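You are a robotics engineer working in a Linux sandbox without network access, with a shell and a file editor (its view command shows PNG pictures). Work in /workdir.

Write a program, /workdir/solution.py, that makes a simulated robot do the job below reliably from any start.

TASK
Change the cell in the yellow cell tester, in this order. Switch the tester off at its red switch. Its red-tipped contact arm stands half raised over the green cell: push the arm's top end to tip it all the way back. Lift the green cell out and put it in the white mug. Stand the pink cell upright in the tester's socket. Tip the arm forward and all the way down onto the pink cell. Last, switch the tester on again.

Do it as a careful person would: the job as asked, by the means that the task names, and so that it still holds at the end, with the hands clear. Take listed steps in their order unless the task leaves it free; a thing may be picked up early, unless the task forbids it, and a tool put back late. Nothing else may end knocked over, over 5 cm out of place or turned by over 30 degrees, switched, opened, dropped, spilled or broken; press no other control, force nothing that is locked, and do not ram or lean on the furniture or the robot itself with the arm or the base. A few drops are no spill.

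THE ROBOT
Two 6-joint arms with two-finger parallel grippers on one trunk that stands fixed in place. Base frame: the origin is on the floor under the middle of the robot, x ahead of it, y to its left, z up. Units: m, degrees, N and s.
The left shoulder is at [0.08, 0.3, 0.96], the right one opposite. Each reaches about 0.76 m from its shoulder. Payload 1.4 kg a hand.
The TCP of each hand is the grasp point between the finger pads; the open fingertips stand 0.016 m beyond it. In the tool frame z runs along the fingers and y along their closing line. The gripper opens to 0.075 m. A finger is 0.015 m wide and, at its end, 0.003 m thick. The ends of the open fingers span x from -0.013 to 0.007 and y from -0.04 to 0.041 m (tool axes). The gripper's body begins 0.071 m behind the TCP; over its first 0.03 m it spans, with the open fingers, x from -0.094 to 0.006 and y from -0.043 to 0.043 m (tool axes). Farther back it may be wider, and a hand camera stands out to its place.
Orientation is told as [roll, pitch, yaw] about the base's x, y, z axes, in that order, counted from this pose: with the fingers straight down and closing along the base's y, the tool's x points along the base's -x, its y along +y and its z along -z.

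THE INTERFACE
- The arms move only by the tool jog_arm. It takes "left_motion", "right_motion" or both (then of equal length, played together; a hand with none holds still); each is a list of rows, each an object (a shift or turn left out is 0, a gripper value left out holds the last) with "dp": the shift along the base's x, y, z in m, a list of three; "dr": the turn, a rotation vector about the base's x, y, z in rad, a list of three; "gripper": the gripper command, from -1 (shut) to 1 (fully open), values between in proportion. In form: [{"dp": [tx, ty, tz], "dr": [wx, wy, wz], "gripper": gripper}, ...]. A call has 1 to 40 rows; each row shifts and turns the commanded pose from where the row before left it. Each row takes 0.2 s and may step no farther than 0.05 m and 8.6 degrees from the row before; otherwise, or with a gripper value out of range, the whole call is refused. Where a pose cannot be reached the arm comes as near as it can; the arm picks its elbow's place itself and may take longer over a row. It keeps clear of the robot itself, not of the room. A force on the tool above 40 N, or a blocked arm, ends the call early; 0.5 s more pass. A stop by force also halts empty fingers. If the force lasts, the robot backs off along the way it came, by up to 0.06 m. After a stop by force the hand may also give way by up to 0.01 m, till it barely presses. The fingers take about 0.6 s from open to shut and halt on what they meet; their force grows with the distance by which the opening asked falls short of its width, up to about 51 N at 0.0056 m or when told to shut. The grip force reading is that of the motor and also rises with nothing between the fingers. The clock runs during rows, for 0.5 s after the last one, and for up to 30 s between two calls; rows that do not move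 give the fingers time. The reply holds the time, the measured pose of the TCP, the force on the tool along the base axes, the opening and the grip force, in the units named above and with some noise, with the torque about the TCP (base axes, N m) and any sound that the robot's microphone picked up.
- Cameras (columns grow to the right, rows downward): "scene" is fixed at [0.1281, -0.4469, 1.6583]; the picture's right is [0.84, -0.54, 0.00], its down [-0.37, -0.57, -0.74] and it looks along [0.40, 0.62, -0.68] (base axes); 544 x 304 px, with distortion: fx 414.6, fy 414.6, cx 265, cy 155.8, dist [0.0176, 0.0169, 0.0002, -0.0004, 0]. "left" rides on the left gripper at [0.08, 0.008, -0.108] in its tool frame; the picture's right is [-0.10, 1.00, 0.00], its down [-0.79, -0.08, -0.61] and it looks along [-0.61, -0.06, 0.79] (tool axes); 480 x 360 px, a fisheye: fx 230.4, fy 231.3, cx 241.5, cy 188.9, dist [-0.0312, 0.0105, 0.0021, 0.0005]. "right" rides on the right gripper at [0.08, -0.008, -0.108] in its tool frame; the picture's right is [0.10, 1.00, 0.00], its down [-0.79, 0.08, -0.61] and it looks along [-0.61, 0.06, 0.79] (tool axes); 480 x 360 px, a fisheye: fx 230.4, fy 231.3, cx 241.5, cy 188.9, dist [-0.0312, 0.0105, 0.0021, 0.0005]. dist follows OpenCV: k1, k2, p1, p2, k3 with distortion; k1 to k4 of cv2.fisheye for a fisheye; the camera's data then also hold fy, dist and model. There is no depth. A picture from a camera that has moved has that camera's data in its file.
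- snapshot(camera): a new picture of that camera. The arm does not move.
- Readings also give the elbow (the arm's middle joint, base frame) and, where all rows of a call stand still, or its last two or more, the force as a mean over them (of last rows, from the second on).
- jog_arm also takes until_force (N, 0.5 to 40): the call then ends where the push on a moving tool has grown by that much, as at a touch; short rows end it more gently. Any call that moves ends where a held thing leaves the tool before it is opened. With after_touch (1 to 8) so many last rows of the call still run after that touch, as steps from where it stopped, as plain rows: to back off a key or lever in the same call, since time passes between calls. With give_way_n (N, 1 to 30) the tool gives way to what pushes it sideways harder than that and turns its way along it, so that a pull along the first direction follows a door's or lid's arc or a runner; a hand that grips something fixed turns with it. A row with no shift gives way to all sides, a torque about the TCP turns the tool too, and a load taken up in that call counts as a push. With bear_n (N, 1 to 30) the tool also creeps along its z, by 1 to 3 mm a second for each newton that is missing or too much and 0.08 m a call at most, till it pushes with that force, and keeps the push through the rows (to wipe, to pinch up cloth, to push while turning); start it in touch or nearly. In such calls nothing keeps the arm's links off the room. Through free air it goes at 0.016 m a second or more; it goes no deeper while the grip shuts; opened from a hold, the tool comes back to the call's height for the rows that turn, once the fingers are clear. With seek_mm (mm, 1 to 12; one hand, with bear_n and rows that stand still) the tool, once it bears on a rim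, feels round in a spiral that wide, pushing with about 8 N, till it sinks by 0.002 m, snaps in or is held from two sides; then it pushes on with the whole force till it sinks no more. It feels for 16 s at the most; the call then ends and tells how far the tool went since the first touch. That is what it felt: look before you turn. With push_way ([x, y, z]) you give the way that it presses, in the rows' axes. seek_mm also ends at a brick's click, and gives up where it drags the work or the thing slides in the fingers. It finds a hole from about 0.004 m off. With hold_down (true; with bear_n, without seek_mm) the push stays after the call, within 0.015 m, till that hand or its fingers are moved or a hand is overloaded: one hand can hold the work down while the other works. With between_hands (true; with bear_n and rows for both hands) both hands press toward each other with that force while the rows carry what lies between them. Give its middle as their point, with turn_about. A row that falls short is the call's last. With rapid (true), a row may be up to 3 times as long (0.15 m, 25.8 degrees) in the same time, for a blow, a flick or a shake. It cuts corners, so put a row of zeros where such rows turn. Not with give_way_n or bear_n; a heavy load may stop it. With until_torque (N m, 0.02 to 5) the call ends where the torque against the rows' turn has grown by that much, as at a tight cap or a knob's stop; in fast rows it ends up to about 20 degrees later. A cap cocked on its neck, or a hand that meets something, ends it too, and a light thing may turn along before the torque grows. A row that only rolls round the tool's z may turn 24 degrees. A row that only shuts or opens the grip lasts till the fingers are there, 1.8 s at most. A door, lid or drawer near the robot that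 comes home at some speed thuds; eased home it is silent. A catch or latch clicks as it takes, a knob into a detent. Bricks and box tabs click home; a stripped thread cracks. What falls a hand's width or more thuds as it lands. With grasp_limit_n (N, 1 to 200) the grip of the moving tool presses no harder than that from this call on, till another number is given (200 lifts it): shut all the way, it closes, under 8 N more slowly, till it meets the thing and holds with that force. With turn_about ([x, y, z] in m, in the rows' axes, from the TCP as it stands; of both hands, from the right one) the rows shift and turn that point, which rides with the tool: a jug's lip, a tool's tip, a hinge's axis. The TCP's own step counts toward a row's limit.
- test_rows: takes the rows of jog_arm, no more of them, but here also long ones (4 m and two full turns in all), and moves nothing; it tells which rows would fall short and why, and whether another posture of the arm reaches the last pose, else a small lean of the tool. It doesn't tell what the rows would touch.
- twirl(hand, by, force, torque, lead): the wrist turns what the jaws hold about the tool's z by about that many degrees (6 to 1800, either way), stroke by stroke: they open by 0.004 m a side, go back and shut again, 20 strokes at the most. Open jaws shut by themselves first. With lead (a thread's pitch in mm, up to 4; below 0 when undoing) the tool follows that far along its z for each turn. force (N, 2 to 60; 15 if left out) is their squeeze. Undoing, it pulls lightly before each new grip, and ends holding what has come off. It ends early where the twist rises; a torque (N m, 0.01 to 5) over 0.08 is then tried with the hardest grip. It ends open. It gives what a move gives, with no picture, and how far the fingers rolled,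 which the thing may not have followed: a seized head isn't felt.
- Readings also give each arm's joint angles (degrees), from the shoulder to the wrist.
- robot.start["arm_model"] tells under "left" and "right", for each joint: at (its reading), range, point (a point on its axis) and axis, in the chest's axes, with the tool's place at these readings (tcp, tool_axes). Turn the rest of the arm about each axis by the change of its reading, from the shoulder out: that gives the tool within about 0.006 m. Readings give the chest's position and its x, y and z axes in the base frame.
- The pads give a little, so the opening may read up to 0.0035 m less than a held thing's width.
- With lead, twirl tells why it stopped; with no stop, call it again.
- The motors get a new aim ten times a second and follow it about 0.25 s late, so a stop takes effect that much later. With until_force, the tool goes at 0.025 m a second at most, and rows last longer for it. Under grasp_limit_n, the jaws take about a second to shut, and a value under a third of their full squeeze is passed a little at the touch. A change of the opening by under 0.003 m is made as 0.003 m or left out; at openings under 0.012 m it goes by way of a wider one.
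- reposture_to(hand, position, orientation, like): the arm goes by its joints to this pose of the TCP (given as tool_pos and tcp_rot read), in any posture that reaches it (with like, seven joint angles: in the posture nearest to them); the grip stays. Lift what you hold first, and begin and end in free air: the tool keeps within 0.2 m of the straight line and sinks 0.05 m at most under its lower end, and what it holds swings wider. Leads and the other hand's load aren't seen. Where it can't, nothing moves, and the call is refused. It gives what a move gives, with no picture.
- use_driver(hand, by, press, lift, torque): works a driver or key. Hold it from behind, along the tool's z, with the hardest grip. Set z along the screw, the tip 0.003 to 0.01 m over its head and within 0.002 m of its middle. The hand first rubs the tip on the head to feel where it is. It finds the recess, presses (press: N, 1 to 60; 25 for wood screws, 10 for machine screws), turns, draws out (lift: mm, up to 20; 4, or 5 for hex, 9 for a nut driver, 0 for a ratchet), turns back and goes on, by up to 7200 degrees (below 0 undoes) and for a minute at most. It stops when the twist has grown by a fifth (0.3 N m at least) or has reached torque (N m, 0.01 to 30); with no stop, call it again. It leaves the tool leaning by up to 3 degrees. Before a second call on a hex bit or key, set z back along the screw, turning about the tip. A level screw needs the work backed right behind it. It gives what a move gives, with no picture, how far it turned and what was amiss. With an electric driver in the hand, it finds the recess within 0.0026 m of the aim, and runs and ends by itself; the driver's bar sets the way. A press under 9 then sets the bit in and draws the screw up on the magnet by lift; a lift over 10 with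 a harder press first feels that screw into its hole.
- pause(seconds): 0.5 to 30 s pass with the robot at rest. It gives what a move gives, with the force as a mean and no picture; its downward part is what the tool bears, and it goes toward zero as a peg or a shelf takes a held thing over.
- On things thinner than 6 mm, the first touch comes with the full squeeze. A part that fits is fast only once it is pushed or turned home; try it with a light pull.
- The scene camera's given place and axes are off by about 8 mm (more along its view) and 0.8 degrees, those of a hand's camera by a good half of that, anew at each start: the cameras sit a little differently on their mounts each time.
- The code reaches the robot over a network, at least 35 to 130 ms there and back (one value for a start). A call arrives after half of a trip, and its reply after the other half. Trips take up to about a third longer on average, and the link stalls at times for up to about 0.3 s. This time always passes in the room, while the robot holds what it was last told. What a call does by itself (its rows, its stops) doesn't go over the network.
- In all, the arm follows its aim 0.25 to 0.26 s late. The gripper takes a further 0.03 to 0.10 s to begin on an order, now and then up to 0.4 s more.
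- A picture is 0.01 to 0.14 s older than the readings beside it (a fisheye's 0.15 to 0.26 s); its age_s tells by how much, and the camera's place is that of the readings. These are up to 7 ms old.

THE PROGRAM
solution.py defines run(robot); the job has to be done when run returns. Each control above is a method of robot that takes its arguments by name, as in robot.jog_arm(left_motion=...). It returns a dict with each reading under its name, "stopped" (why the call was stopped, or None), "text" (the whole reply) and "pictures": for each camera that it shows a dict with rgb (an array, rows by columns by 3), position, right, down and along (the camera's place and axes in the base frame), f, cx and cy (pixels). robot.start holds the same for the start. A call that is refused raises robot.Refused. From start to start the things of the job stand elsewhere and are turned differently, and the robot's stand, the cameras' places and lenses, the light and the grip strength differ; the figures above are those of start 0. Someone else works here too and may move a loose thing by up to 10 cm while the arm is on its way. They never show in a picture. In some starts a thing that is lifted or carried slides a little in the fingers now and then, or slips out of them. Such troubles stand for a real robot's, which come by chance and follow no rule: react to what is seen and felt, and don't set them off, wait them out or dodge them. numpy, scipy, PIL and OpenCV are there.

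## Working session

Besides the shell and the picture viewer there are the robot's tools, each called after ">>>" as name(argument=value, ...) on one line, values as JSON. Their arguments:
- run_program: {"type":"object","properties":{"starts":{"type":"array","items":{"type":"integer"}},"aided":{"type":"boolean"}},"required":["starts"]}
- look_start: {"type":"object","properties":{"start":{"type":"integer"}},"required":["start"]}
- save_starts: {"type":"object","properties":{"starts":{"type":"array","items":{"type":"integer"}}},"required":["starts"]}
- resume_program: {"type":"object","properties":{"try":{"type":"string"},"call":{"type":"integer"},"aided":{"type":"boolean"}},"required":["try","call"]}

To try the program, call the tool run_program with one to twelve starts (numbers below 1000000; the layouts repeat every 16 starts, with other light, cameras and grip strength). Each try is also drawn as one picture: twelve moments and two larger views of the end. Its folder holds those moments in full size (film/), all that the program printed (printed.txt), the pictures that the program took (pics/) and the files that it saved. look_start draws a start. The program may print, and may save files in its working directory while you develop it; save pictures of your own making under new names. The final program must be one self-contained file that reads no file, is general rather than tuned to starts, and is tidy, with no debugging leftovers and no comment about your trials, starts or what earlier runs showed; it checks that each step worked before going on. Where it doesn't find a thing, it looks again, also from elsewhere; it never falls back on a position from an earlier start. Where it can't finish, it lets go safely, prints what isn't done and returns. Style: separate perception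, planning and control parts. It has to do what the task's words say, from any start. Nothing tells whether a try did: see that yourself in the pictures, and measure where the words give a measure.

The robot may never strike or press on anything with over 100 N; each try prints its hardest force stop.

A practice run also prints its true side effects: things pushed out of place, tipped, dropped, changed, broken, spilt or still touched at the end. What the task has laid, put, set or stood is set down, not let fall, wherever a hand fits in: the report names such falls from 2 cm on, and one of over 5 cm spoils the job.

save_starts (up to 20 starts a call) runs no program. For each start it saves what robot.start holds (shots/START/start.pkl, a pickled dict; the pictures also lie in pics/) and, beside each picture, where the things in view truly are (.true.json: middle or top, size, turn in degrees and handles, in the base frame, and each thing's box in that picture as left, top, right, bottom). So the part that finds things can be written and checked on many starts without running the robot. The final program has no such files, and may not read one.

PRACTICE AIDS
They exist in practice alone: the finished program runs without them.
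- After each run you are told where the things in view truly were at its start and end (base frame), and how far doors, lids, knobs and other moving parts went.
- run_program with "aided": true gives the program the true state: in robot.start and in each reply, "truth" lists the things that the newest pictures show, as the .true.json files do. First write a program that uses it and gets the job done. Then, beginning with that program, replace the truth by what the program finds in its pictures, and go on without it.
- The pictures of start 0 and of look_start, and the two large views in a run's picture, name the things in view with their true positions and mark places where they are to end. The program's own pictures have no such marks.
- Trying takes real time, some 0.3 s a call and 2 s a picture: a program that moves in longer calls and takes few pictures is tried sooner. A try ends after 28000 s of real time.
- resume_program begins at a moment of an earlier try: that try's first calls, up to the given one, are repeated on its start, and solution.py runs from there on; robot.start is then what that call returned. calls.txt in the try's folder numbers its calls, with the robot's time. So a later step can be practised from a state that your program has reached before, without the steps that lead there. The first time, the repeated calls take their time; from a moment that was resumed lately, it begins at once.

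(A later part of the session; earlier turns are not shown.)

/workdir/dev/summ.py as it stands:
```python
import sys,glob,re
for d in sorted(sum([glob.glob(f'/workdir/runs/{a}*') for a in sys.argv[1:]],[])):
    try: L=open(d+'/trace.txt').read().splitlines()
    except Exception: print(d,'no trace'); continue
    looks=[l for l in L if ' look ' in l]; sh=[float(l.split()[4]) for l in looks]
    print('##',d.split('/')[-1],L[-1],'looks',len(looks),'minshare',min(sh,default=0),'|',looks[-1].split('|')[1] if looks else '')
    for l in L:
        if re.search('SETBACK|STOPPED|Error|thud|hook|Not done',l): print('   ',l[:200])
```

>>> run_program(starts=[3,10], aided=true)

```text
start 3: the program ran to its end; ended at 298 s after 152 calls; force stops 0; side effects: none; picture: runs/008_start3/film.png
truly, at the start (base frame, m): cell tester power switch middle [0.556, 0.011, 0.914], turned to 44.0 degrees (shut 0.0, open 44.0); cell tester contact arm middle [0.644, -0.03, 1.004], turned to 44.9 degrees (shut 0.0, open 100.0); lithium cell middle [0.63, -0.03, 0.943], turned 0.0 degrees; blank mug middle [0.615, -0.178, 0.907], turned 0.0 degrees; lithium cell middle [0.607, 0.082, 0.893], turned 119.0 degrees; cell tester socket top [0.63, -0.03, 0.91], turned -90.0 degrees; memory stick middle [0.556, -0.249, 0.864], turned -80.0 degrees; memory stick middle [0.537, -0.185, 0.864], turned -74.0 degrees; lithium cell middle [0.55, 0.16, 0.893], turned 0.0 degrees; brass nozzle middle [0.54, -0.5, 0.869], turned 0.0 degrees; unprogrammed circuit board middle [0.56, 0.48, 0.866], turned -83.0 degrees; file dock start button middle [0.674, -0.284, 0.9], slid to -0.0 (shut 0.0, open 0.004); cell charger power switch middle [0.687, 0.244, 0.905], turned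 to -0.0 degrees (shut 0.0, open 44.0); pasted circuit board middle [0.56, 0.58, 0.866], turned -90.0 degrees; ball bearing middle [0.54, -0.6, 0.865], turned 0.0 degrees; cell tester middle [0.607, -0.03, 0.918], turned -90.0 degrees
truly, at the end (base frame, m): cell tester power switch middle [0.557, 0.011, 0.914], turned to 44.0 degrees (shut 0.0, open 44.0); cell tester contact arm middle [0.636, -0.03, 0.982], turned to 0.3 degrees (shut 0.0, open 100.0); blank mug middle [0.615, -0.178, 0.907], turned -1.0 degrees; lithium cell middle [0.632, -0.03, 0.943], turned 113.0 degrees; cell tester socket top [0.631, -0.03, 0.91], turned -90.0 degrees; lithium cell middle [0.55, 0.16, 0.893], turned 0.0 degrees; memory stick middle [0.556, -0.249, 0.864], turned -80.0 degrees; memory stick middle [0.537, -0.185, 0.864], turned -74.0 degrees; file dock start button middle [0.674, -0.284, 0.9], slid to -0.0 (shut 0.0, open 0.004); cell charger power switch middle [0.687, 0.244, 0.905], turned to -0.0 degrees (shut 0.0, open 44.0); brass nozzle middle [0.54, -0.5, 0.869], turned 0.0 degrees; unprogrammed circuit board middle [0.56, 0.48, 0.866], turned -83.0 degrees; cell tester middle [0.608, -0.03, 0.918], turned -90.0 degrees; cell charger middle [0.757, 0.2, 0.918], turned -90.0 degrees; cell charger left contact arm middle [0.828, 0.245, 1.014], turned to 100.0 degrees (shut 0.0, open 100.0); cell charger right contact arm middle [0.828, 0.155, 1.014], turned to 100.0 degrees (shut 0.0, open 100.0)
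truly, parts that move: cell tester power switch turns from 0 (shut) to 44 (open) degrees: 44 at the start, -0 to 44 on the way, 44 at the end; cell tester contact arm turns from 0 (shut) to 100 (open) degrees: 44.9 at the start, 0.1 to 100 on the way, 0.3 at the end; file dock start button slides from 0 (shut) to 4 (open) mm: -0 at the start, -0 to -0 on the way, -0 at the end; cell charger power switch turns from 0 (shut) to 44 (open) degrees: -0 at the start, -0 to -0 on the way, -0 at the end; programming jig start button slides from 0 (shut) to 4 (open) mm: -0 at the start, -0 to -0 on the way, -0 at the end; electronics bench second drawer slides from 0 (shut) to 340 (open) mm: 0 at the start, 0 to 0 on the way, 0 at the end; cell charger right contact arm turns from 0 (shut) to 100 (open) degrees: 100 at the start, 100 to 100 on the way, 100 at the end; cell charger left contact arm turns from 0 (shut) to 100 (open) degrees: 100 at the start, 100 to 100 on the way, 100 at the end

start 10: the program ran to its end; ended at 280 s after 127 calls; force stops 0; side effects: none; picture: runs/008_start10/film.png
truly, at the start (base frame, m): cell tester power switch middle [0.606, 0.111, 0.914], turned to 44.0 degrees (shut 0.0, open 44.0); cell tester contact arm middle [0.694, 0.07, 1.004], turned to 44.9 degrees (shut 0.0, open 100.0); lithium cell middle [0.68, 0.07, 0.943], turned 0.0 degrees; blank mug middle [0.665, -0.078, 0.907], turned 0.0 degrees; lithium cell middle [0.575, 0.345, 0.893], turned -86.0 degrees; cell tester socket top [0.68, 0.07, 0.91], turned -90.0 degrees; lithium cell middle [0.6, 0.26, 0.893], turned 0.0 degrees; brass nozzle middle [0.59, -0.4, 0.869], turned 0.0 degrees; memory stick middle [0.606, -0.149, 0.864], turned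 -80.0 degrees; ball bearing middle [0.59, -0.5, 0.865], turned 0.0 degrees; memory stick middle [0.587, -0.085, 0.864], turned -74.0 degrees; cell charger power switch middle [0.737, 0.344, 0.905], turned to -0.0 degrees (shut 0.0, open 44.0); file dock start button middle [0.724, -0.184, 0.9], slid to -0.0 (shut 0.0, open 0.004); cell tester middle [0.657, 0.07, 0.918], turned -90.0 degrees; unprogrammed circuit board middle [0.61, 0.58, 0.866], turned -83.0 degrees; electronics bench second drawer middle [0.692, 0.12, 0.746], slid to 0.0 (shut 0.0, open 0.34)
truly, at the end (base frame, m): cell tester power switch middle [0.607, 0.113, 0.914], turned to 44.0 degrees (shut 0.0, open 44.0); cell tester contact arm middle [0.684, 0.069, 0.982], turned to 0.3 degrees (shut 0.0, open 100.0); blank mug middle [0.664, -0.078, 0.907], turned -1.0 degrees; lithium cell middle [0.68, 0.069, 0.943], turned -117.0 degrees; cell tester socket top [0.679, 0.069, 0.91], turned -92.0 degrees; lithium cell middle [0.6, 0.26, 0.893], turned 0.0 degrees; memory stick middle [0.606, -0.149, 0.864], turned -80.0 degrees; brass nozzle middle [0.59, -0.4, 0.869], turned 0.0 degrees; memory stick middle [0.587, -0.085, 0.864], turned -74.0 degrees; file dock start button middle [0.724, -0.184, 0.9], slid to -0.0 (shut 0.0, open 0.004); cell tester middle [0.656, 0.07, 0.918], turned -92.0 degrees; ball bearing middle [0.59, -0.5, 0.865], turned 0.0 degrees; cell charger power switch middle [0.737, 0.344, 0.905], turned to -0.0 degrees (shut 0.0, open 44.0); coil winder bobbin middle [0.83, -0.356, 0.97], turned to -0.0 degrees (shut 0.0, open 360.0); cell charger middle [0.807, 0.3, 0.918], turned -90.0 degrees; unprogrammed circuit board middle [0.61, 0.58, 0.866], turned -83.0 degrees
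truly, parts that move: cell tester power switch turns from 0 (shut) to 44 (open) degrees: 44 at the start, 0 to 44 on the way, 44 at the end; cell tester contact arm turns from 0 (shut) to 100 (open) degrees: 44.9 at the start, 0.1 to 100 on the way, 0.3 at the end; cell charger power switch turns from 0 (shut) to 44 (open) degrees: -0 at the start, -0 to -0 on the way, -0 at the end; file dock start button slides from 0 (shut) to 4 (open) mm: -0 at the start, -0 to -0 on the way, -0 at the end; electronics bench second drawer slides from 0 (shut) to 340 (open) mm: 0 at the start, 0 to 0 on the way, 0 at the end; electronics bench third drawer slides from 0 (shut) to 340 (open) mm: 0 at the start, 0 to 0 on the way, 0 at the end; coil winder bobbin turns from 0 (shut) to 360 (open) degrees: -0 at the start, -0 to -0 on the way, -0 at the end; programming jig start button slides from 0 (shut) to 4 (open) mm: -0 at the start, -0 to -0 on the way, -0 at the end
```

```bash
cd /workdir && python3 dev/summ.py 008
```

```text
## 008_start10 [127] end 13:51:42 720 s real 15 cpu looks 39 minshare 0.76 |  switch=44.0 arm=0.3 c672,-55,895/39 m664,-78,907 c680,69,943 c600,260,893
## 008_start3 [152] end 13:52:53 792 s real 11 cpu looks 49 minshare 0.84 |  switch=44.0 arm=0.3 c613,-157,873/90 m615,-178,907 c632,-30,943 c550,160,893
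    [82] SETBACK the pink cell has not gone into the socket
```

>>> run_program(starts=[4,5,6,8,9,11,12,13,14,15,16,17], aided=true)

```text
start 4: the program ran to its end; ended at 268 s after 127 calls; force stops 0; side effects: none; picture: runs/009_start4/film.png
truly, at the start (base frame, m): cell tester power switch middle [0.556, 0.011, 0.914], turned to 44.0 degrees (shut 0.0, open 44.0); cell tester contact arm middle [0.644, -0.03, 1.004], turned to 44.9 degrees (shut 0.0, open 100.0); lithium cell middle [0.63, -0.03, 0.943], turned 0.0 degrees; blank mug middle [0.615, -0.178, 0.907], turned 0.0 degrees; lithium cell middle [0.512, 0.211, 0.893], turned 141.0 degrees; cell tester socket top [0.63, -0.03, 0.91], turned -90.0 degrees; memory stick middle [0.556, -0.249, 0.864], turned -80.0 degrees; memory stick middle [0.537, -0.185, 0.864], turned -74.0 degrees; lithium cell middle [0.55, 0.16, 0.893], turned 0.0 degrees; brass nozzle middle [0.54, -0.5, 0.869], turned 0.0 degrees; unprogrammed circuit board middle [0.56, 0.48, 0.866], turned -83.0 degrees; cell charger power switch middle [0.687, 0.244, 0.905], turned to -0.0 degrees (shut 0.0, open 44.0); programming jig start button middle [0.679, 0.41, 0.9], slid to -0.0 (shut 0.0, open 0.004); pasted circuit board middle [0.56, 0.58, 0.866], turned -90.0 degrees; ball bearing middle [0.54, -0.6, 0.865], turned 0.0 degrees; cell tester middle [0.607, -0.03, 0.918], turned -90.0 degrees
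truly, at the end (base frame, m): cell tester power switch middle [0.556, 0.011, 0.914], turned to 44.0 degrees (shut 0.0, open 44.0); cell tester contact arm middle [0.635, -0.03, 0.982], turned to 0.3 degrees (shut 0.0, open 100.0); lithium cell middle [0.625, -0.156, 0.897], turned -1.0 degrees; blank mug middle [0.615, -0.178, 0.907], turned 0.0 degrees; lithium cell middle [0.632, -0.03, 0.943], turned 123.0 degrees; cell tester socket top [0.631, -0.03, 0.91], turned -90.0 degrees; lithium cell middle [0.55, 0.16, 0.893], turned 0.0 degrees; memory stick middle [0.537, -0.185, 0.864], turned -74.0 degrees; memory stick middle [0.556, -0.249, 0.864], turned -80.0 degrees; cell charger power switch middle [0.687, 0.244, 0.905], turned to -0.0 degrees (shut 0.0, open 44.0); file dock start button middle [0.674, -0.284, 0.9], slid to -0.0 (shut 0.0, open 0.004); unprogrammed circuit board middle [0.56, 0.48, 0.866], turned -83.0 degrees; programming jig start button middle [0.679, 0.41, 0.9], slid to -0.0 (shut 0.0, open 0.004); cell tester middle [0.608, -0.03, 0.918], turned -90.0 degrees; brass nozzle middle [0.54, -0.5, 0.869], turned 0.0 degrees; cell charger middle [0.757, 0.2, 0.918], turned -90.0 degrees
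truly, parts that move: cell tester power switch turns from 0 (shut) to 44 (open) degrees: 44 at the start, -0 to 44 on the way, 44 at the end; cell tester contact arm turns from 0 (shut) to 100 (open) degrees: 44.9 at the start, 0.3 to 99.7 on the way, 0.3 at the end; cell charger power switch turns from 0 (shut) to 44 (open) degrees: -0 at the start, -0 to -0 on the way, -0 at the end; programming jig start button slides from 0 (shut) to 4 (open) mm: -0 at the start, -0 to -0 on the way, -0 at the end; cell charger left contact arm turns from 0 (shut) to 100 (open) degrees: 100 at the start, 100 to 100 on the way, 100 at the end; file dock start button slides from 0 (shut) to 4 (open) mm: -0 at the start, -0 to -0 on the way, -0 at the end; electronics bench second drawer slides from 0 (shut) to 340 (open) mm: 0 at the start, 0 to 0 on the way, 0 at the end; cell charger right contact arm turns from 0 (shut) to 100 (open) degrees: 100 at the start, 100 to 100 on the way, 100 at the end

start 5: the program ran to its end; ended at 266 s after 124 calls; force stops 0; side effects: none; picture: runs/009_start5/film.png
truly, at the start (base frame, m): cell tester power switch middle [0.556, 0.011, 0.914], turned to 44.0 degrees (shut 0.0, open 44.0); cell tester contact arm middle [0.644, -0.03, 1.004], turned to 44.9 degrees (shut 0.0, open 100.0); lithium cell middle [0.63, -0.03, 0.943], turned 0.0 degrees; blank mug middle [0.615, -0.178, 0.907], turned 0.0 degrees; lithium cell middle [0.596, 0.26, 0.893], turned 113.0 degrees; cell tester socket top [0.63, -0.03, 0.91], turned -90.0 degrees; memory stick middle [0.556, -0.249, 0.864], turned -80.0 degrees; memory stick middle [0.537, -0.185, 0.864], turned -74.0 degrees; lithium cell middle [0.55, 0.16, 0.893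], turned 0.0 degrees; unprogrammed circuit board middle [0.56, 0.48, 0.866], turned -83.0 degrees; brass nozzle middle [0.54, -0.5, 0.869], turned 0.0 degrees; file dock start button middle [0.674, -0.284, 0.9], slid to -0.0 (shut 0.0, open 0.004); cell charger power switch middle [0.687, 0.244, 0.905], turned to -0.0 degrees (shut 0.0, open 44.0); programming jig start button middle [0.679, 0.41, 0.9], slid to -0.0 (shut 0.0, open 0.004); pasted circuit board middle [0.56, 0.58, 0.866], turned -90.0 degrees; ball bearing middle [0.54, -0.6, 0.865], turned 0.0 degrees
truly, at the end (base frame, m): cell tester power switch middle [0.557, 0.011, 0.914], turned to 44.0 degrees (shut 0.0, open 44.0); cell tester contact arm middle [0.636, -0.03, 0.982], turned to 0.3 degrees (shut 0.0, open 100.0); lithium cell middle [0.623, -0.155, 0.896], turned -6.0 degrees; blank mug middle [0.615, -0.178, 0.907], turned -1.0 degrees; lithium cell middle [0.63, -0.029, 0.943], turned 87.0 degrees; cell tester socket top [0.631, -0.03, 0.91], turned -91.0 degrees; lithium cell middle [0.55, 0.16, 0.893], turned 0.0 degrees; memory stick middle [0.556, -0.249, 0.864], turned -80.0 degrees; memory stick middle [0.537, -0.185, 0.864], turned -74.0 degrees; cell charger power switch middle [0.687, 0.244, 0.905], turned to -0.0 degrees (shut 0.0, open 44.0); file dock start button middle [0.674, -0.284, 0.9], slid to -0.0 (shut 0.0, open 0.004); unprogrammed circuit board middle [0.56, 0.48, 0.866], turned -83.0 degrees; cell tester middle [0.608, -0.03, 0.918], turned -91.0 degrees; brass nozzle middle [0.54, -0.5, 0.869], turned 0.0 degrees; cell charger middle [0.757, 0.2, 0.918], turned -90.0 degrees; cell charger left contact arm middle [0.828, 0.245, 1.014], turned to 100.0 degrees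 (shut 0.0, open 100.0)
truly, parts that move: cell tester power switch turns from 0 (shut) to 44 (open) degrees: 44 at the start, -0 to 44 on the way, 44 at the end; cell tester contact arm turns from 0 (shut) to 100 (open) degrees: 44.9 at the start, 0.1 to 100 on the way, 0.3 at the end; file dock start button slides from 0 (shut) to 4 (open) mm: -0 at the start, -0 to -0 on the way, -0 at the end; cell charger power switch turns from 0 (shut) to 44 (open) degrees: -0 at the start, -0 to -0 on the way, -0 at the end; programming jig start button slides from 0 (shut) to 4 (open) mm: -0 at the start, -0 to -0 on the way, -0 at the end; electronics bench second drawer slides from 0 (shut) to 340 (open) mm: 0 at the start, 0 to 0 on the way, 0 at the end; cell charger right contact arm turns from 0 (shut) to 100 (open) degrees: 100 at the start, 100 to 100 on the way, 100 at the end; cell charger left contact arm turns from 0 (shut) to 100 (open) degrees: 100 at the start, 100 to 100 on the way, 100 at the end

start 6: the program ran to its end; ended at 240 s after 111 calls; force stops 0; side effects: none; picture: runs/009_start6/film.png
truly, at the start (base frame, m): cell tester power switch middle [0.556, 0.011, 0.914], turned to 44.0 degrees (shut 0.0, open 44.0); cell tester contact arm middle [0.644, -0.03, 1.004], turned to 44.9 degrees (shut 0.0, open 100.0); lithium cell middle [0.63, -0.03, 0.943], turned 0.0 degrees; blank mug middle [0.615, -0.178, 0.907], turned 0.0 degrees; lithium cell middle [0.488, 0.051, 0.893], turned 90.0 degrees; cell tester socket top [0.63, -0.03, 0.91], turned -90.0 degrees; memory stick middle [0.556, -0.249, 0.864], turned -80.0 degrees; memory stick middle [0.537, -0.185, 0.864], turned -74.0 degrees; lithium cell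 middle [0.55, 0.16, 0.893], turned 0.0 degrees; unprogrammed circuit board middle [0.56, 0.48, 0.866], turned -83.0 degrees; brass nozzle middle [0.54, -0.5, 0.869], turned 0.0 degrees; file dock start button middle [0.674, -0.284, 0.9], slid to -0.0 (shut 0.0, open 0.004); cell charger power switch middle [0.687, 0.244, 0.905], turned to -0.0 degrees (shut 0.0, open 44.0); programming jig start button middle [0.679, 0.41, 0.9], slid to -0.0 (shut 0.0, open 0.004); pasted circuit board middle [0.56, 0.58, 0.866], turned -90.0 degrees; ball bearing middle [0.54, -0.6, 0.865], turned 0.0 degrees
truly, at the end (base frame, m): cell tester power switch middle [0.556, 0.011, 0.914], turned to 44.0 degrees (shut 0.0, open 44.0); cell tester contact arm middle [0.635, -0.03, 0.982], turned to 0.3 degrees (shut 0.0, open 100.0); lithium cell middle [0.609, -0.16, 0.897], turned -3.0 degrees; blank mug middle [0.615, -0.178, 0.907], turned 0.0 degrees; lithium cell middle [0.631, -0.03, 0.943], turned 75.0 degrees; cell tester socket top [0.63, -0.03, 0.91], turned -90.0 degrees; lithium cell middle [0.55, 0.16, 0.893], turned 0.0 degrees; memory stick middle [0.556, -0.249, 0.864], turned -80.0 degrees; memory stick middle [0.537, -0.185, 0.864], turned -74.0 degrees; file dock start button middle [0.674, -0.284, 0.9], slid to -0.0 (shut 0.0, open 0.004); unprogrammed circuit board middle [0.56, 0.48, 0.866], turned -83.0 degrees; cell tester middle [0.607, -0.03, 0.918], turned -90.0 degrees; brass nozzle middle [0.54, -0.5, 0.869], turned 0.0 degrees; cell charger middle [0.757, 0.2, 0.918], turned -90.0 degrees; cell charger left contact arm middle [0.828, 0.245, 1.014], turned to 100.0 degrees (shut 0.0, open 100.0); cell charger right contact arm middle [0.828, 0.155,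 1.014], turned to 100.0 degrees (shut 0.0, open 100.0)
truly, parts that move: cell tester power switch turns from 0 (shut) to 44 (open) degrees: 44 at the start, -0 to 44 on the way, 44 at the end; cell tester contact arm turns from 0 (shut) to 100 (open) degrees: 44.9 at the start, 0.1 to 100 on the way, 0.3 at the end; file dock start button slides from 0 (shut) to 4 (open) mm: -0 at the start, -0 to -0 on the way, -0 at the end; cell charger power switch turns from 0 (shut) to 44 (open) degrees: -0 at the start, -0 to -0 on the way, -0 at the end; programming jig start button slides from 0 (shut) to 4 (open) mm: -0 at the start, -0 to -0 on the way, -0 at the end; electronics bench second drawer slides from 0 (shut) to 340 (open) mm: 0 at the start, 0 to 0 on the way, 0 at the end; cell charger right contact arm turns from 0 (shut) to 100 (open) degrees: 100 at the start, 100 to 100 on the way, 100 at the end; cell charger left contact arm turns from 0 (shut) to 100 (open) degrees: 100 at the start, 100 to 100 on the way, 100 at the end

start 8: the program ran to its end; ended at 254 s after 121 calls; force stops 0; side effects: none; picture: runs/009_start8/film.png
truly, at the start (base frame, m): cell tester power switch middle [0.556, 0.011, 0.914], turned to 44.0 degrees (shut 0.0, open 44.0); cell tester contact arm middle [0.644, -0.03, 1.004], turned to 44.9 degrees (shut 0.0, open 100.0); lithium cell middle [0.63, -0.03, 0.943], turned 0.0 degrees; blank mug middle [0.615, -0.178, 0.907], turned 0.0 degrees; lithium cell middle [0.598, 0.106, 0.893], turned 123.0 degrees; cell tester socket top [0.63, -0.03, 0.91], turned -90.0 degrees; memory stick middle [0.556, -0.249, 0.864], turned -80.0 degrees; memory stick middle [0.537, -0.185, 0.864], turned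 -74.0 degrees; lithium cell middle [0.55, 0.16, 0.893], turned 0.0 degrees; brass nozzle middle [0.54, -0.5, 0.869], turned 0.0 degrees; unprogrammed circuit board middle [0.56, 0.48, 0.866], turned -83.0 degrees; cell charger power switch middle [0.687, 0.244, 0.905], turned to -0.0 degrees (shut 0.0, open 44.0); programming jig start button middle [0.679, 0.41, 0.9], slid to -0.0 (shut 0.0, open 0.004); pasted circuit board middle [0.56, 0.58, 0.866], turned -90.0 degrees; ball bearing middle [0.54, -0.6, 0.865], turned 0.0 degrees; cell tester middle [0.607, -0.03, 0.918], turned -90.0 degrees
truly, at the end (base frame, m): cell tester power switch middle [0.557, 0.011, 0.914], turned to 44.0 degrees (shut 0.0, open 44.0); cell tester contact arm middle [0.636, -0.03, 0.982], turned to 0.3 degrees (shut 0.0, open 100.0); blank mug middle [0.615, -0.178, 0.907], turned 0.0 degrees; lithium cell middle [0.632, -0.03, 0.943], turned 113.0 degrees; cell tester socket top [0.631, -0.03, 0.91], turned -91.0 degrees; lithium cell middle [0.55, 0.16, 0.893], turned 0.0 degrees; memory stick middle [0.556, -0.249, 0.864], turned -80.0 degrees; memory stick middle [0.537, -0.185, 0.864], turned -74.0 degrees; file dock start button middle [0.674, -0.284, 0.9], slid to -0.0 (shut 0.0, open 0.004); cell charger power switch middle [0.687, 0.244, 0.905], turned to -0.0 degrees (shut 0.0, open 44.0); unprogrammed circuit board middle [0.56, 0.48, 0.866], turned -83.0 degrees; programming jig start button middle [0.679, 0.41, 0.9], slid to -0.0 (shut 0.0, open 0.004); brass nozzle middle [0.54, -0.5, 0.869], turned 0.0 degrees; cell tester middle [0.608, -0.03, 0.918], turned -91.0 degrees; cell charger middle [0.757, 0.2, 0.918], turned -90.0 degrees; cell charger left contact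 arm middle [0.828, 0.245, 1.014], turned to 100.0 degrees (shut 0.0, open 100.0)
truly, parts that move: cell tester power switch turns from 0 (shut) to 44 (open) degrees: 44 at the start, 0 to 44 on the way, 44 at the end; cell tester contact arm turns from 0 (shut) to 100 (open) degrees: 44.9 at the start, 0.1 to 100 on the way, 0.3 at the end; cell charger power switch turns from 0 (shut) to 44 (open) degrees: -0 at the start, -0 to -0 on the way, -0 at the end; programming jig start button slides from 0 (shut) to 4 (open) mm: -0 at the start, -0 to -0 on the way, -0 at the end; cell charger left contact arm turns from 0 (shut) to 100 (open) degrees: 100 at the start, 100 to 100 on the way, 100 at the end; file dock start button slides from 0 (shut) to 4 (open) mm: -0 at the start, -0 to -0 on the way, -0 at the end; electronics bench second drawer slides from 0 (shut) to 340 (open) mm: 0 at the start, 0 to 0 on the way, 0 at the end; cell charger right contact arm turns from 0 (shut) to 100 (open) degrees: 100 at the start, 100 to 100 on the way, 100 at the end

start 9: the program ran to its end; ended at 243 s after 124 calls; force stops 0; side effects: none; picture: runs/009_start9/film.png
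truly, at the start (base frame, m): cell tester power switch middle [0.556, 0.061, 0.914], turned to 44.0 degrees (shut 0.0, open 44.0); cell tester contact arm middle [0.644, 0.02, 1.004], turned to 44.9 degrees (shut 0.0, open 100.0); lithium cell middle [0.63, 0.02, 0.943], turned 0.0 degrees; blank mug middle [0.615, -0.128, 0.907], turned 0.0 degrees; lithium cell middle [0.493, 0.153, 0.893], turned 8.0 degrees; cell tester socket top [0.63, 0.02, 0.91], turned -90.0 degrees; lithium cell middle [0.55, 0.21, 0.893], turned 0.0 degrees; memory stick middle [0.556, -0.199, 0.864], turned -80.0 degrees; brass nozzle middle [0.54, -0.45, 0.869], turned 0.0 degrees; memory stick middle [0.537, -0.135, 0.864], turned -74.0 degrees; file dock start button middle [0.674, -0.234, 0.9], slid to -0.0 (shut 0.0, open 0.004); unprogrammed circuit board middle [0.56, 0.53, 0.866], turned -83.0 degrees; ball bearing middle [0.54, -0.55, 0.865], turned 0.0 degrees; cell charger power switch middle [0.687, 0.294, 0.905], turned to -0.0 degrees (shut 0.0, open 44.0); programming jig start button middle [0.679, 0.46, 0.9], slid to -0.0 (shut 0.0, open 0.004); cell tester middle [0.607, 0.02, 0.918], turned -90.0 degrees
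truly, at the end (base frame, m): cell tester power switch middle [0.557, 0.061, 0.914], turned to 44.0 degrees (shut 0.0, open 44.0); cell tester contact arm middle [0.636, 0.02, 0.982], turned to 0.3 degrees (shut 0.0, open 100.0); blank mug middle [0.615, -0.128, 0.907], turned 0.0 degrees; lithium cell middle [0.633, 0.02, 0.943], turned 0.0 degrees; cell tester socket top [0.631, 0.02, 0.91], turned -90.0 degrees; lithium cell middle [0.55, 0.21, 0.893], turned 0.0 degrees; memory stick middle [0.556, -0.199, 0.864], turned -80.0 degrees; memory stick middle [0.537, -0.135, 0.864], turned -74.0 degrees; file dock start button middle [0.674, -0.234, 0.9], slid to -0.0 (shut 0.0, open 0.004); brass nozzle middle [0.54, -0.45, 0.869], turned 0.0 degrees; cell charger power switch middle [0.687, 0.294, 0.905], turned to -0.0 degrees (shut 0.0, open 44.0); cell tester middle [0.608, 0.02, 0.918], turned -90.0 degrees; unprogrammed circuit board middle [0.56, 0.53, 0.866], turned -83.0 degrees; ball bearing middle [0.54, -0.55, 0.865], turned 0.0 degrees; cell charger middle [0.757, 0.25, 0.918], turned -90.0 degrees; coil winder bobbin middle [0.78, -0.406, 0.97], turned to -0.0 degrees (shut 0.0, open 360.0)
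truly, parts that move: cell tester power switch turns from 0 (shut) to 44 (open) degrees: 44 at the start, 0 to 44 on the way, 44 at the end; cell tester contact arm turns from 0 (shut) to 100 (open) degrees: 44.9 at the start, 0.1 to 100 on the way, 0.3 at the end; file dock start button slides from 0 (shut) to 4 (open) mm: -0 at the start, -0 to -0 on the way, -0 at the end; cell charger power switch turns from 0 (shut) to 44 (open) degrees: -0 at the start, -0 to -0 on the way, -0 at the end; programming jig start button slides from 0 (shut) to 4 (open) mm: -0 at the start, -0 to -0 on the way, -0 at the end; electronics bench second drawer slides from 0 (shut) to 340 (open) mm: 0 at the start, 0 to 0 on the way, 0 at the end; cell charger right contact arm turns from 0 (shut) to 100 (open) degrees: 100 at the start, 100 to 100 on the way, 100 at the end; cell charger left contact arm turns from 0 (shut) to 100 (open) degrees: 100 at the start, 100 to 100 on the way, 100 at the end

start 11: the program ran to its end; ended at 246 s after 119 calls; force stops 0; side effects: none; picture: runs/009_start11/film.png
truly, at the start (base frame, m): cell tester power switch middle [0.556, 0.011, 0.914], turned to 44.0 degrees (shut 0.0, open 44.0); cell tester contact arm middle [0.644, -0.03, 1.004], turned to 44.9 degrees (shut 0.0, open 100.0); lithium cell middle [0.63, -0.03, 0.943], turned 0.0 degrees; blank mug middle [0.615, -0.178, 0.907], turned 0.0 degrees; lithium cell middle [0.55, 0.223, 0.893], turned -79.0 degrees; cell tester socket top [0.63, -0.03, 0.91], turned -90.0 degrees; memory stick middle [0.556, -0.249, 0.864], turned -80.0 degrees; memory stick middle [0.537, -0.185, 0.864], turned -74.0 degrees; lithium cell middle [0.55, 0.16, 0.893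], turned 0.0 degrees; brass nozzle middle [0.54, -0.5, 0.869], turned 0.0 degrees; unprogrammed circuit board middle [0.56, 0.48, 0.866], turned -83.0 degrees; cell charger power switch middle [0.687, 0.244, 0.905], turned to -0.0 degrees (shut 0.0, open 44.0); programming jig start button middle [0.679, 0.41, 0.9], slid to -0.0 (shut 0.0, open 0.004); pasted circuit board middle [0.56, 0.58, 0.866], turned -90.0 degrees; ball bearing middle [0.54, -0.6, 0.865], turned 0.0 degrees; cell tester middle [0.607, -0.03, 0.918], turned -90.0 degrees
truly, at the end (base frame, m): cell tester power switch middle [0.557, 0.012, 0.914], turned to 44.0 degrees (shut 0.0, open 44.0); cell tester contact arm middle [0.636, -0.03, 0.982], turned to 0.3 degrees (shut 0.0, open 100.0); lithium cell middle [0.609, -0.162, 0.897], turned 3.0 degrees; blank mug middle [0.615, -0.178, 0.907], turned 0.0 degrees; lithium cell middle [0.631, -0.03, 0.943], turned -100.0 degrees; cell tester socket top [0.631, -0.03, 0.91], turned -91.0 degrees; lithium cell middle [0.55, 0.16, 0.893], turned 0.0 degrees; memory stick middle [0.556, -0.249, 0.864], turned -80.0 degrees; memory stick middle [0.537, -0.185, 0.864], turned -74.0 degrees; cell charger power switch middle [0.687, 0.244, 0.905], turned to -0.0 degrees (shut 0.0, open 44.0); file dock start button middle [0.674, -0.284, 0.9], slid to -0.0 (shut 0.0, open 0.004); unprogrammed circuit board middle [0.56, 0.48, 0.866], turned -83.0 degrees; programming jig start button middle [0.679, 0.41, 0.9], slid to -0.0 (shut 0.0, open 0.004); cell tester middle [0.608, -0.03, 0.918], turned -91.0 degrees; brass nozzle middle [0.54, -0.5, 0.869], turned 0.0 degrees; cell charger middle [0.757, 0.2, 0.918], turned -90.0 degrees
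truly, parts that move: cell tester power switch turns from 0 (shut) to 44 (open) degrees: 44 at the start, -0 to 44 on the way, 44 at the end; cell tester contact arm turns from 0 (shut) to 100 (open) degrees: 44.9 at the start, 0.1 to 100 on the way, 0.3 at the end; cell charger power switch turns from 0 (shut) to 44 (open) degrees: -0 at the start, -0 to -0 on the way, -0 at the end; programming jig start button slides from 0 (shut) to 4 (open) mm: -0 at the start, -0 to -0 on the way, -0 at the end; cell charger left contact arm turns from 0 (shut) to 100 (open) degrees: 100 at the start, 100 to 100 on the way, 100 at the end; file dock start button slides from 0 (shut) to 4 (open) mm: -0 at the start, -0 to -0 on the way, -0 at the end; electronics bench second drawer slides from 0 (shut) to 340 (open) mm: 0 at the start, 0 to 0 on the way, 0 at the end; cell charger right contact arm turns from 0 (shut) to 100 (open) degrees: 100 at the start, 100 to 100 on the way, 100 at the end

start 12: the program ran to its end; ended at 257 s after 126 calls; force stops 0; side effects: none; picture: runs/009_start12/film.png
truly, at the start (base frame, m): cell tester power switch middle [0.556, 0.011, 0.914], turned to 44.0 degrees (shut 0.0, open 44.0); cell tester contact arm middle [0.644, -0.03, 1.004], turned to 44.9 degrees (shut 0.0, open 100.0); lithium cell middle [0.63, -0.03, 0.943], turned 0.0 degrees; blank mug middle [0.615, -0.178, 0.907], turned 0.0 degrees; lithium cell middle [0.54, 0.244, 0.893], turned 36.0 degrees; cell tester socket top [0.63, -0.03, 0.91], turned -90.0 degrees; memory stick middle [0.556, -0.249, 0.864], turned -80.0 degrees; memory stick middle [0.537, -0.185, 0.864], turned -74.0 degrees; lithium cell middle [0.55, 0.16, 0.893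], turned 0.0 degrees; brass nozzle middle [0.54, -0.5, 0.869], turned 0.0 degrees; unprogrammed circuit board middle [0.56, 0.48, 0.866], turned -83.0 degrees; file dock start button middle [0.674, -0.284, 0.9], slid to -0.0 (shut 0.0, open 0.004); cell charger power switch middle [0.687, 0.244, 0.905], turned to -0.0 degrees (shut 0.0, open 44.0); pasted circuit board middle [0.56, 0.58, 0.866], turned -90.0 degrees; ball bearing middle [0.54, -0.6, 0.865], turned 0.0 degrees; cell tester middle [0.607, -0.03, 0.918], turned -90.0 degrees
truly, at the end (base frame, m): cell tester power switch middle [0.557, 0.012, 0.914], turned to 44.0 degrees (shut 0.0, open 44.0); cell tester contact arm middle [0.636, -0.03, 0.982], turned to 0.3 degrees (shut 0.0, open 100.0); lithium cell middle [0.623, -0.158, 0.896], turned 6.0 degrees; blank mug middle [0.615, -0.178, 0.907], turned 0.0 degrees; lithium cell middle [0.633, -0.03, 0.943], turned 6.0 degrees; cell tester socket top [0.631, -0.03, 0.91], turned -91.0 degrees; lithium cell middle [0.55, 0.16, 0.893], turned 0.0 degrees; memory stick middle [0.556, -0.249, 0.864], turned -80.0 degrees; memory stick middle [0.537, -0.185, 0.864], turned -74.0 degrees; file dock start button middle [0.674, -0.284, 0.9], slid to -0.0 (shut 0.0, open 0.004); cell charger power switch middle [0.687, 0.244, 0.905], turned to -0.0 degrees (shut 0.0, open 44.0); cell tester middle [0.608, -0.03, 0.918], turned -91.0 degrees; unprogrammed circuit board middle [0.56, 0.48, 0.866], turned -83.0 degrees; brass nozzle middle [0.54, -0.5, 0.869], turned 0.0 degrees; cell charger middle [0.757, 0.2, 0.918], turned -90.0 degrees; cell charger left contact arm middle [0.828, 0.245, 1.014], turned to 100.0 degrees (shut 0.0, open 100.0)
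truly, parts that move: cell tester power switch turns from 0 (shut) to 44 (open) degrees: 44 at the start, 0 to 44 on the way, 44 at the end; cell tester contact arm turns from 0 (shut) to 100 (open) degrees: 44.9 at the start, 0.1 to 100 on the way, 0.3 at the end; file dock start button slides from 0 (shut) to 4 (open) mm: -0 at the start, -0 to -0 on the way, -0 at the end; cell charger power switch turns from 0 (shut) to 44 (open) degrees: -0 at the start, -0 to -0 on the way, -0 at the end; programming jig start button slides from 0 (shut) to 4 (open) mm: -0 at the start, -0 to -0 on the way, -0 at the end; electronics bench second drawer slides from 0 (shut) to 340 (open) mm: 0 at the start, 0 to 0 on the way, 0 at the end; cell charger right contact arm turns from 0 (shut) to 100 (open) degrees: 100 at the start, 100 to 100 on the way, 100 at the end; cell charger left contact arm turns from 0 (shut) to 100 (open) degrees: 100 at the start, 100 to 100 on the way, 100 at the end

start 13: the program ran to its end; ended at 242 s after 112 calls; force stops 0; side effects: none; picture: runs/009_start13/film.png
truly, at the start (base frame, m): cell tester power switch middle [0.556, 0.011, 0.914], turned to 44.0 degrees (shut 0.0, open 44.0); cell tester contact arm middle [0.644, -0.03, 1.004], turned to 44.9 degrees (shut 0.0, open 100.0); lithium cell middle [0.63, -0.03, 0.943], turned 0.0 degrees; blank mug middle [0.615, -0.178, 0.907], turned 0.0 degrees; lithium cell middle [0.571, 0.25, 0.893], turned -165.0 degrees; cell tester socket top [0.63, -0.03, 0.91], turned -90.0 degrees; memory stick middle [0.556, -0.249, 0.864], turned -80.0 degrees; memory stick middle [0.537, -0.185, 0.864], turned -74.0 degrees; lithium cell middle [0.55, 0.16, 0.893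], turned 0.0 degrees; brass nozzle middle [0.54, -0.5, 0.869], turned 0.0 degrees; unprogrammed circuit board middle [0.56, 0.48, 0.866], turned -83.0 degrees; file dock start button middle [0.674, -0.284, 0.9], slid to -0.0 (shut 0.0, open 0.004); cell charger power switch middle [0.687, 0.244, 0.905], turned to -0.0 degrees (shut 0.0, open 44.0); programming jig start button middle [0.679, 0.41, 0.9], slid to -0.0 (shut 0.0, open 0.004); pasted circuit board middle [0.56, 0.58, 0.866], turned -90.0 degrees; ball bearing middle [0.54, -0.6, 0.865], turned 0.0 degrees
truly, at the end (base frame, m): cell tester power switch middle [0.557, 0.011, 0.914], turned to 44.0 degrees (shut 0.0, open 44.0); cell tester contact arm middle [0.636, -0.03, 0.982], turned to 0.3 degrees (shut 0.0, open 100.0); lithium cell middle [0.613, -0.159, 0.873], turned -76.0 degrees; blank mug middle [0.615, -0.178, 0.907], turned 0.0 degrees; lithium cell middle [0.633, -0.031, 0.943], turned 171.0 degrees; cell tester socket top [0.631, -0.03, 0.91], turned -90.0 degrees; lithium cell middle [0.55, 0.16, 0.893], turned 0.0 degrees; memory stick middle [0.556, -0.249, 0.864], turned -80.0 degrees; memory stick middle [0.537, -0.185, 0.864], turned -74.0 degrees; file dock start button middle [0.674, -0.284, 0.9], slid to -0.0 (shut 0.0, open 0.004); cell charger power switch middle [0.687, 0.244, 0.905], turned to -0.0 degrees (shut 0.0, open 44.0); unprogrammed circuit board middle [0.56, 0.48, 0.866], turned -83.0 degrees; programming jig start button middle [0.679, 0.41, 0.9], slid to -0.0 (shut 0.0, open 0.004); cell tester middle [0.608, -0.03, 0.918], turned -90.0 degrees; brass nozzle middle [0.54, -0.5, 0.869], turned 0.0 degrees; cell charger middle [0.757, 0.2, 0.918], turned -90.0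 degrees
truly, parts that move: cell tester power switch turns from 0 (shut) to 44 (open) degrees: 44 at the start, -0 to 44 on the way, 44 at the end; cell tester contact arm turns from 0 (shut) to 100 (open) degrees: 44.9 at the start, 0.1 to 100 on the way, 0.3 at the end; file dock start button slides from 0 (shut) to 4 (open) mm: -0 at the start, -0 to -0 on the way, -0 at the end; cell charger power switch turns from 0 (shut) to 44 (open) degrees: -0 at the start, -0 to -0 on the way, -0 at the end; programming jig start button slides from 0 (shut) to 4 (open) mm: -0 at the start, -0 to -0 on the way, -0 at the end; electronics bench second drawer slides from 0 (shut) to 340 (open) mm: 0 at the start, 0 to 0 on the way, 0 at the end; cell charger right contact arm turns from 0 (shut) to 100 (open) degrees: 100 at the start, 100 to 100 on the way, 100 at the end; cell charger left contact arm turns from 0 (shut) to 100 (open) degrees: 100 at the start, 100 to 100 on the way, 100 at the end

start 14: the program ran to its end; ended at 261 s after 120 calls; force stops 0; side effects: none; picture: runs/009_start14/film.png
truly, at the start (base frame, m): cell tester power switch middle [0.556, 0.011, 0.914], turned to 44.0 degrees (shut 0.0, open 44.0); cell tester contact arm middle [0.644, -0.03, 1.004], turned to 44.9 degrees (shut 0.0, open 100.0); lithium cell middle [0.63, -0.03, 0.943], turned 0.0 degrees; blank mug middle [0.615, -0.178, 0.907], turned 0.0 degrees; lithium cell middle [0.545, 0.233, 0.893], turned 170.0 degrees; cell tester socket top [0.63, -0.03, 0.91], turned -90.0 degrees; memory stick middle [0.556, -0.249, 0.864], turned -80.0 degrees; memory stick middle [0.537, -0.185, 0.864], turned -74.0 degrees; lithium cell middle [0.55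, 0.16, 0.893], turned 0.0 degrees; unprogrammed circuit board middle [0.56, 0.48, 0.866], turned -83.0 degrees; brass nozzle middle [0.54, -0.5, 0.869], turned 0.0 degrees; file dock start button middle [0.674, -0.284, 0.9], slid to -0.0 (shut 0.0, open 0.004); cell charger power switch middle [0.687, 0.244, 0.905], turned to -0.0 degrees (shut 0.0, open 44.0); programming jig start button middle [0.679, 0.41, 0.9], slid to -0.0 (shut 0.0, open 0.004); pasted circuit board middle [0.56, 0.58, 0.866], turned -90.0 degrees; ball bearing middle [0.54, -0.6, 0.865], turned 0.0 degrees
truly, at the end (base frame, m): cell tester power switch middle [0.557, 0.012, 0.914], turned to 44.0 degrees (shut 0.0, open 44.0); cell tester contact arm middle [0.636, -0.03, 0.982], turned to 0.3 degrees (shut 0.0, open 100.0); blank mug middle [0.614, -0.178, 0.907], turned -1.0 degrees; lithium cell middle [0.629, -0.029, 0.943], turned 149.0 degrees; cell tester socket top [0.631, -0.03, 0.91], turned -91.0 degrees; lithium cell middle [0.55, 0.16, 0.893], turned 0.0 degrees; memory stick middle [0.537, -0.185, 0.864], turned -74.0 degrees; memory stick middle [0.556, -0.249, 0.864], turned -80.0 degrees; file dock start button middle [0.674, -0.284, 0.9], slid to -0.0 (shut 0.0, open 0.004); cell charger power switch middle [0.687, 0.244, 0.905], turned to -0.0 degrees (shut 0.0, open 44.0); unprogrammed circuit board middle [0.56, 0.48, 0.866], turned -83.0 degrees; cell tester middle [0.608, -0.03, 0.918], turned -91.0 degrees; brass nozzle middle [0.54, -0.5, 0.869], turned 0.0 degrees; cell charger middle [0.757, 0.2, 0.918], turned -90.0 degrees; cell charger left contact arm middle [0.828, 0.245, 1.014], turned to 100.0 degrees (shut 0.0, open 100.0); cell charger right contact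 arm middle [0.828, 0.155, 1.014], turned to 100.0 degrees (shut 0.0, open 100.0)
truly, parts that move: cell tester power switch turns from 0 (shut) to 44 (open) degrees: 44 at the start, 0 to 44 on the way, 44 at the end; cell tester contact arm turns from 0 (shut) to 100 (open) degrees: 44.9 at the start, 0.1 to 100 on the way, 0.3 at the end; file dock start button slides from 0 (shut) to 4 (open) mm: -0 at the start, -0 to -0 on the way, -0 at the end; cell charger power switch turns from 0 (shut) to 44 (open) degrees: -0 at the start, -0 to -0 on the way, -0 at the end; programming jig start button slides from 0 (shut) to 4 (open) mm: -0 at the start, -0 to -0 on the way, -0 at the end; electronics bench second drawer slides from 0 (shut) to 340 (open) mm: 0 at the start, 0 to 0 on the way, 0 at the end; cell charger right contact arm turns from 0 (shut) to 100 (open) degrees: 100 at the start, 100 to 100 on the way, 100 at the end; cell charger left contact arm turns from 0 (shut) to 100 (open) degrees: 100 at the start, 100 to 100 on the way, 100 at the end

start 15: the program ran to its end; ended at 244 s after 118 calls; force stops 0; side effects: none; picture: runs/009_start15/film.png
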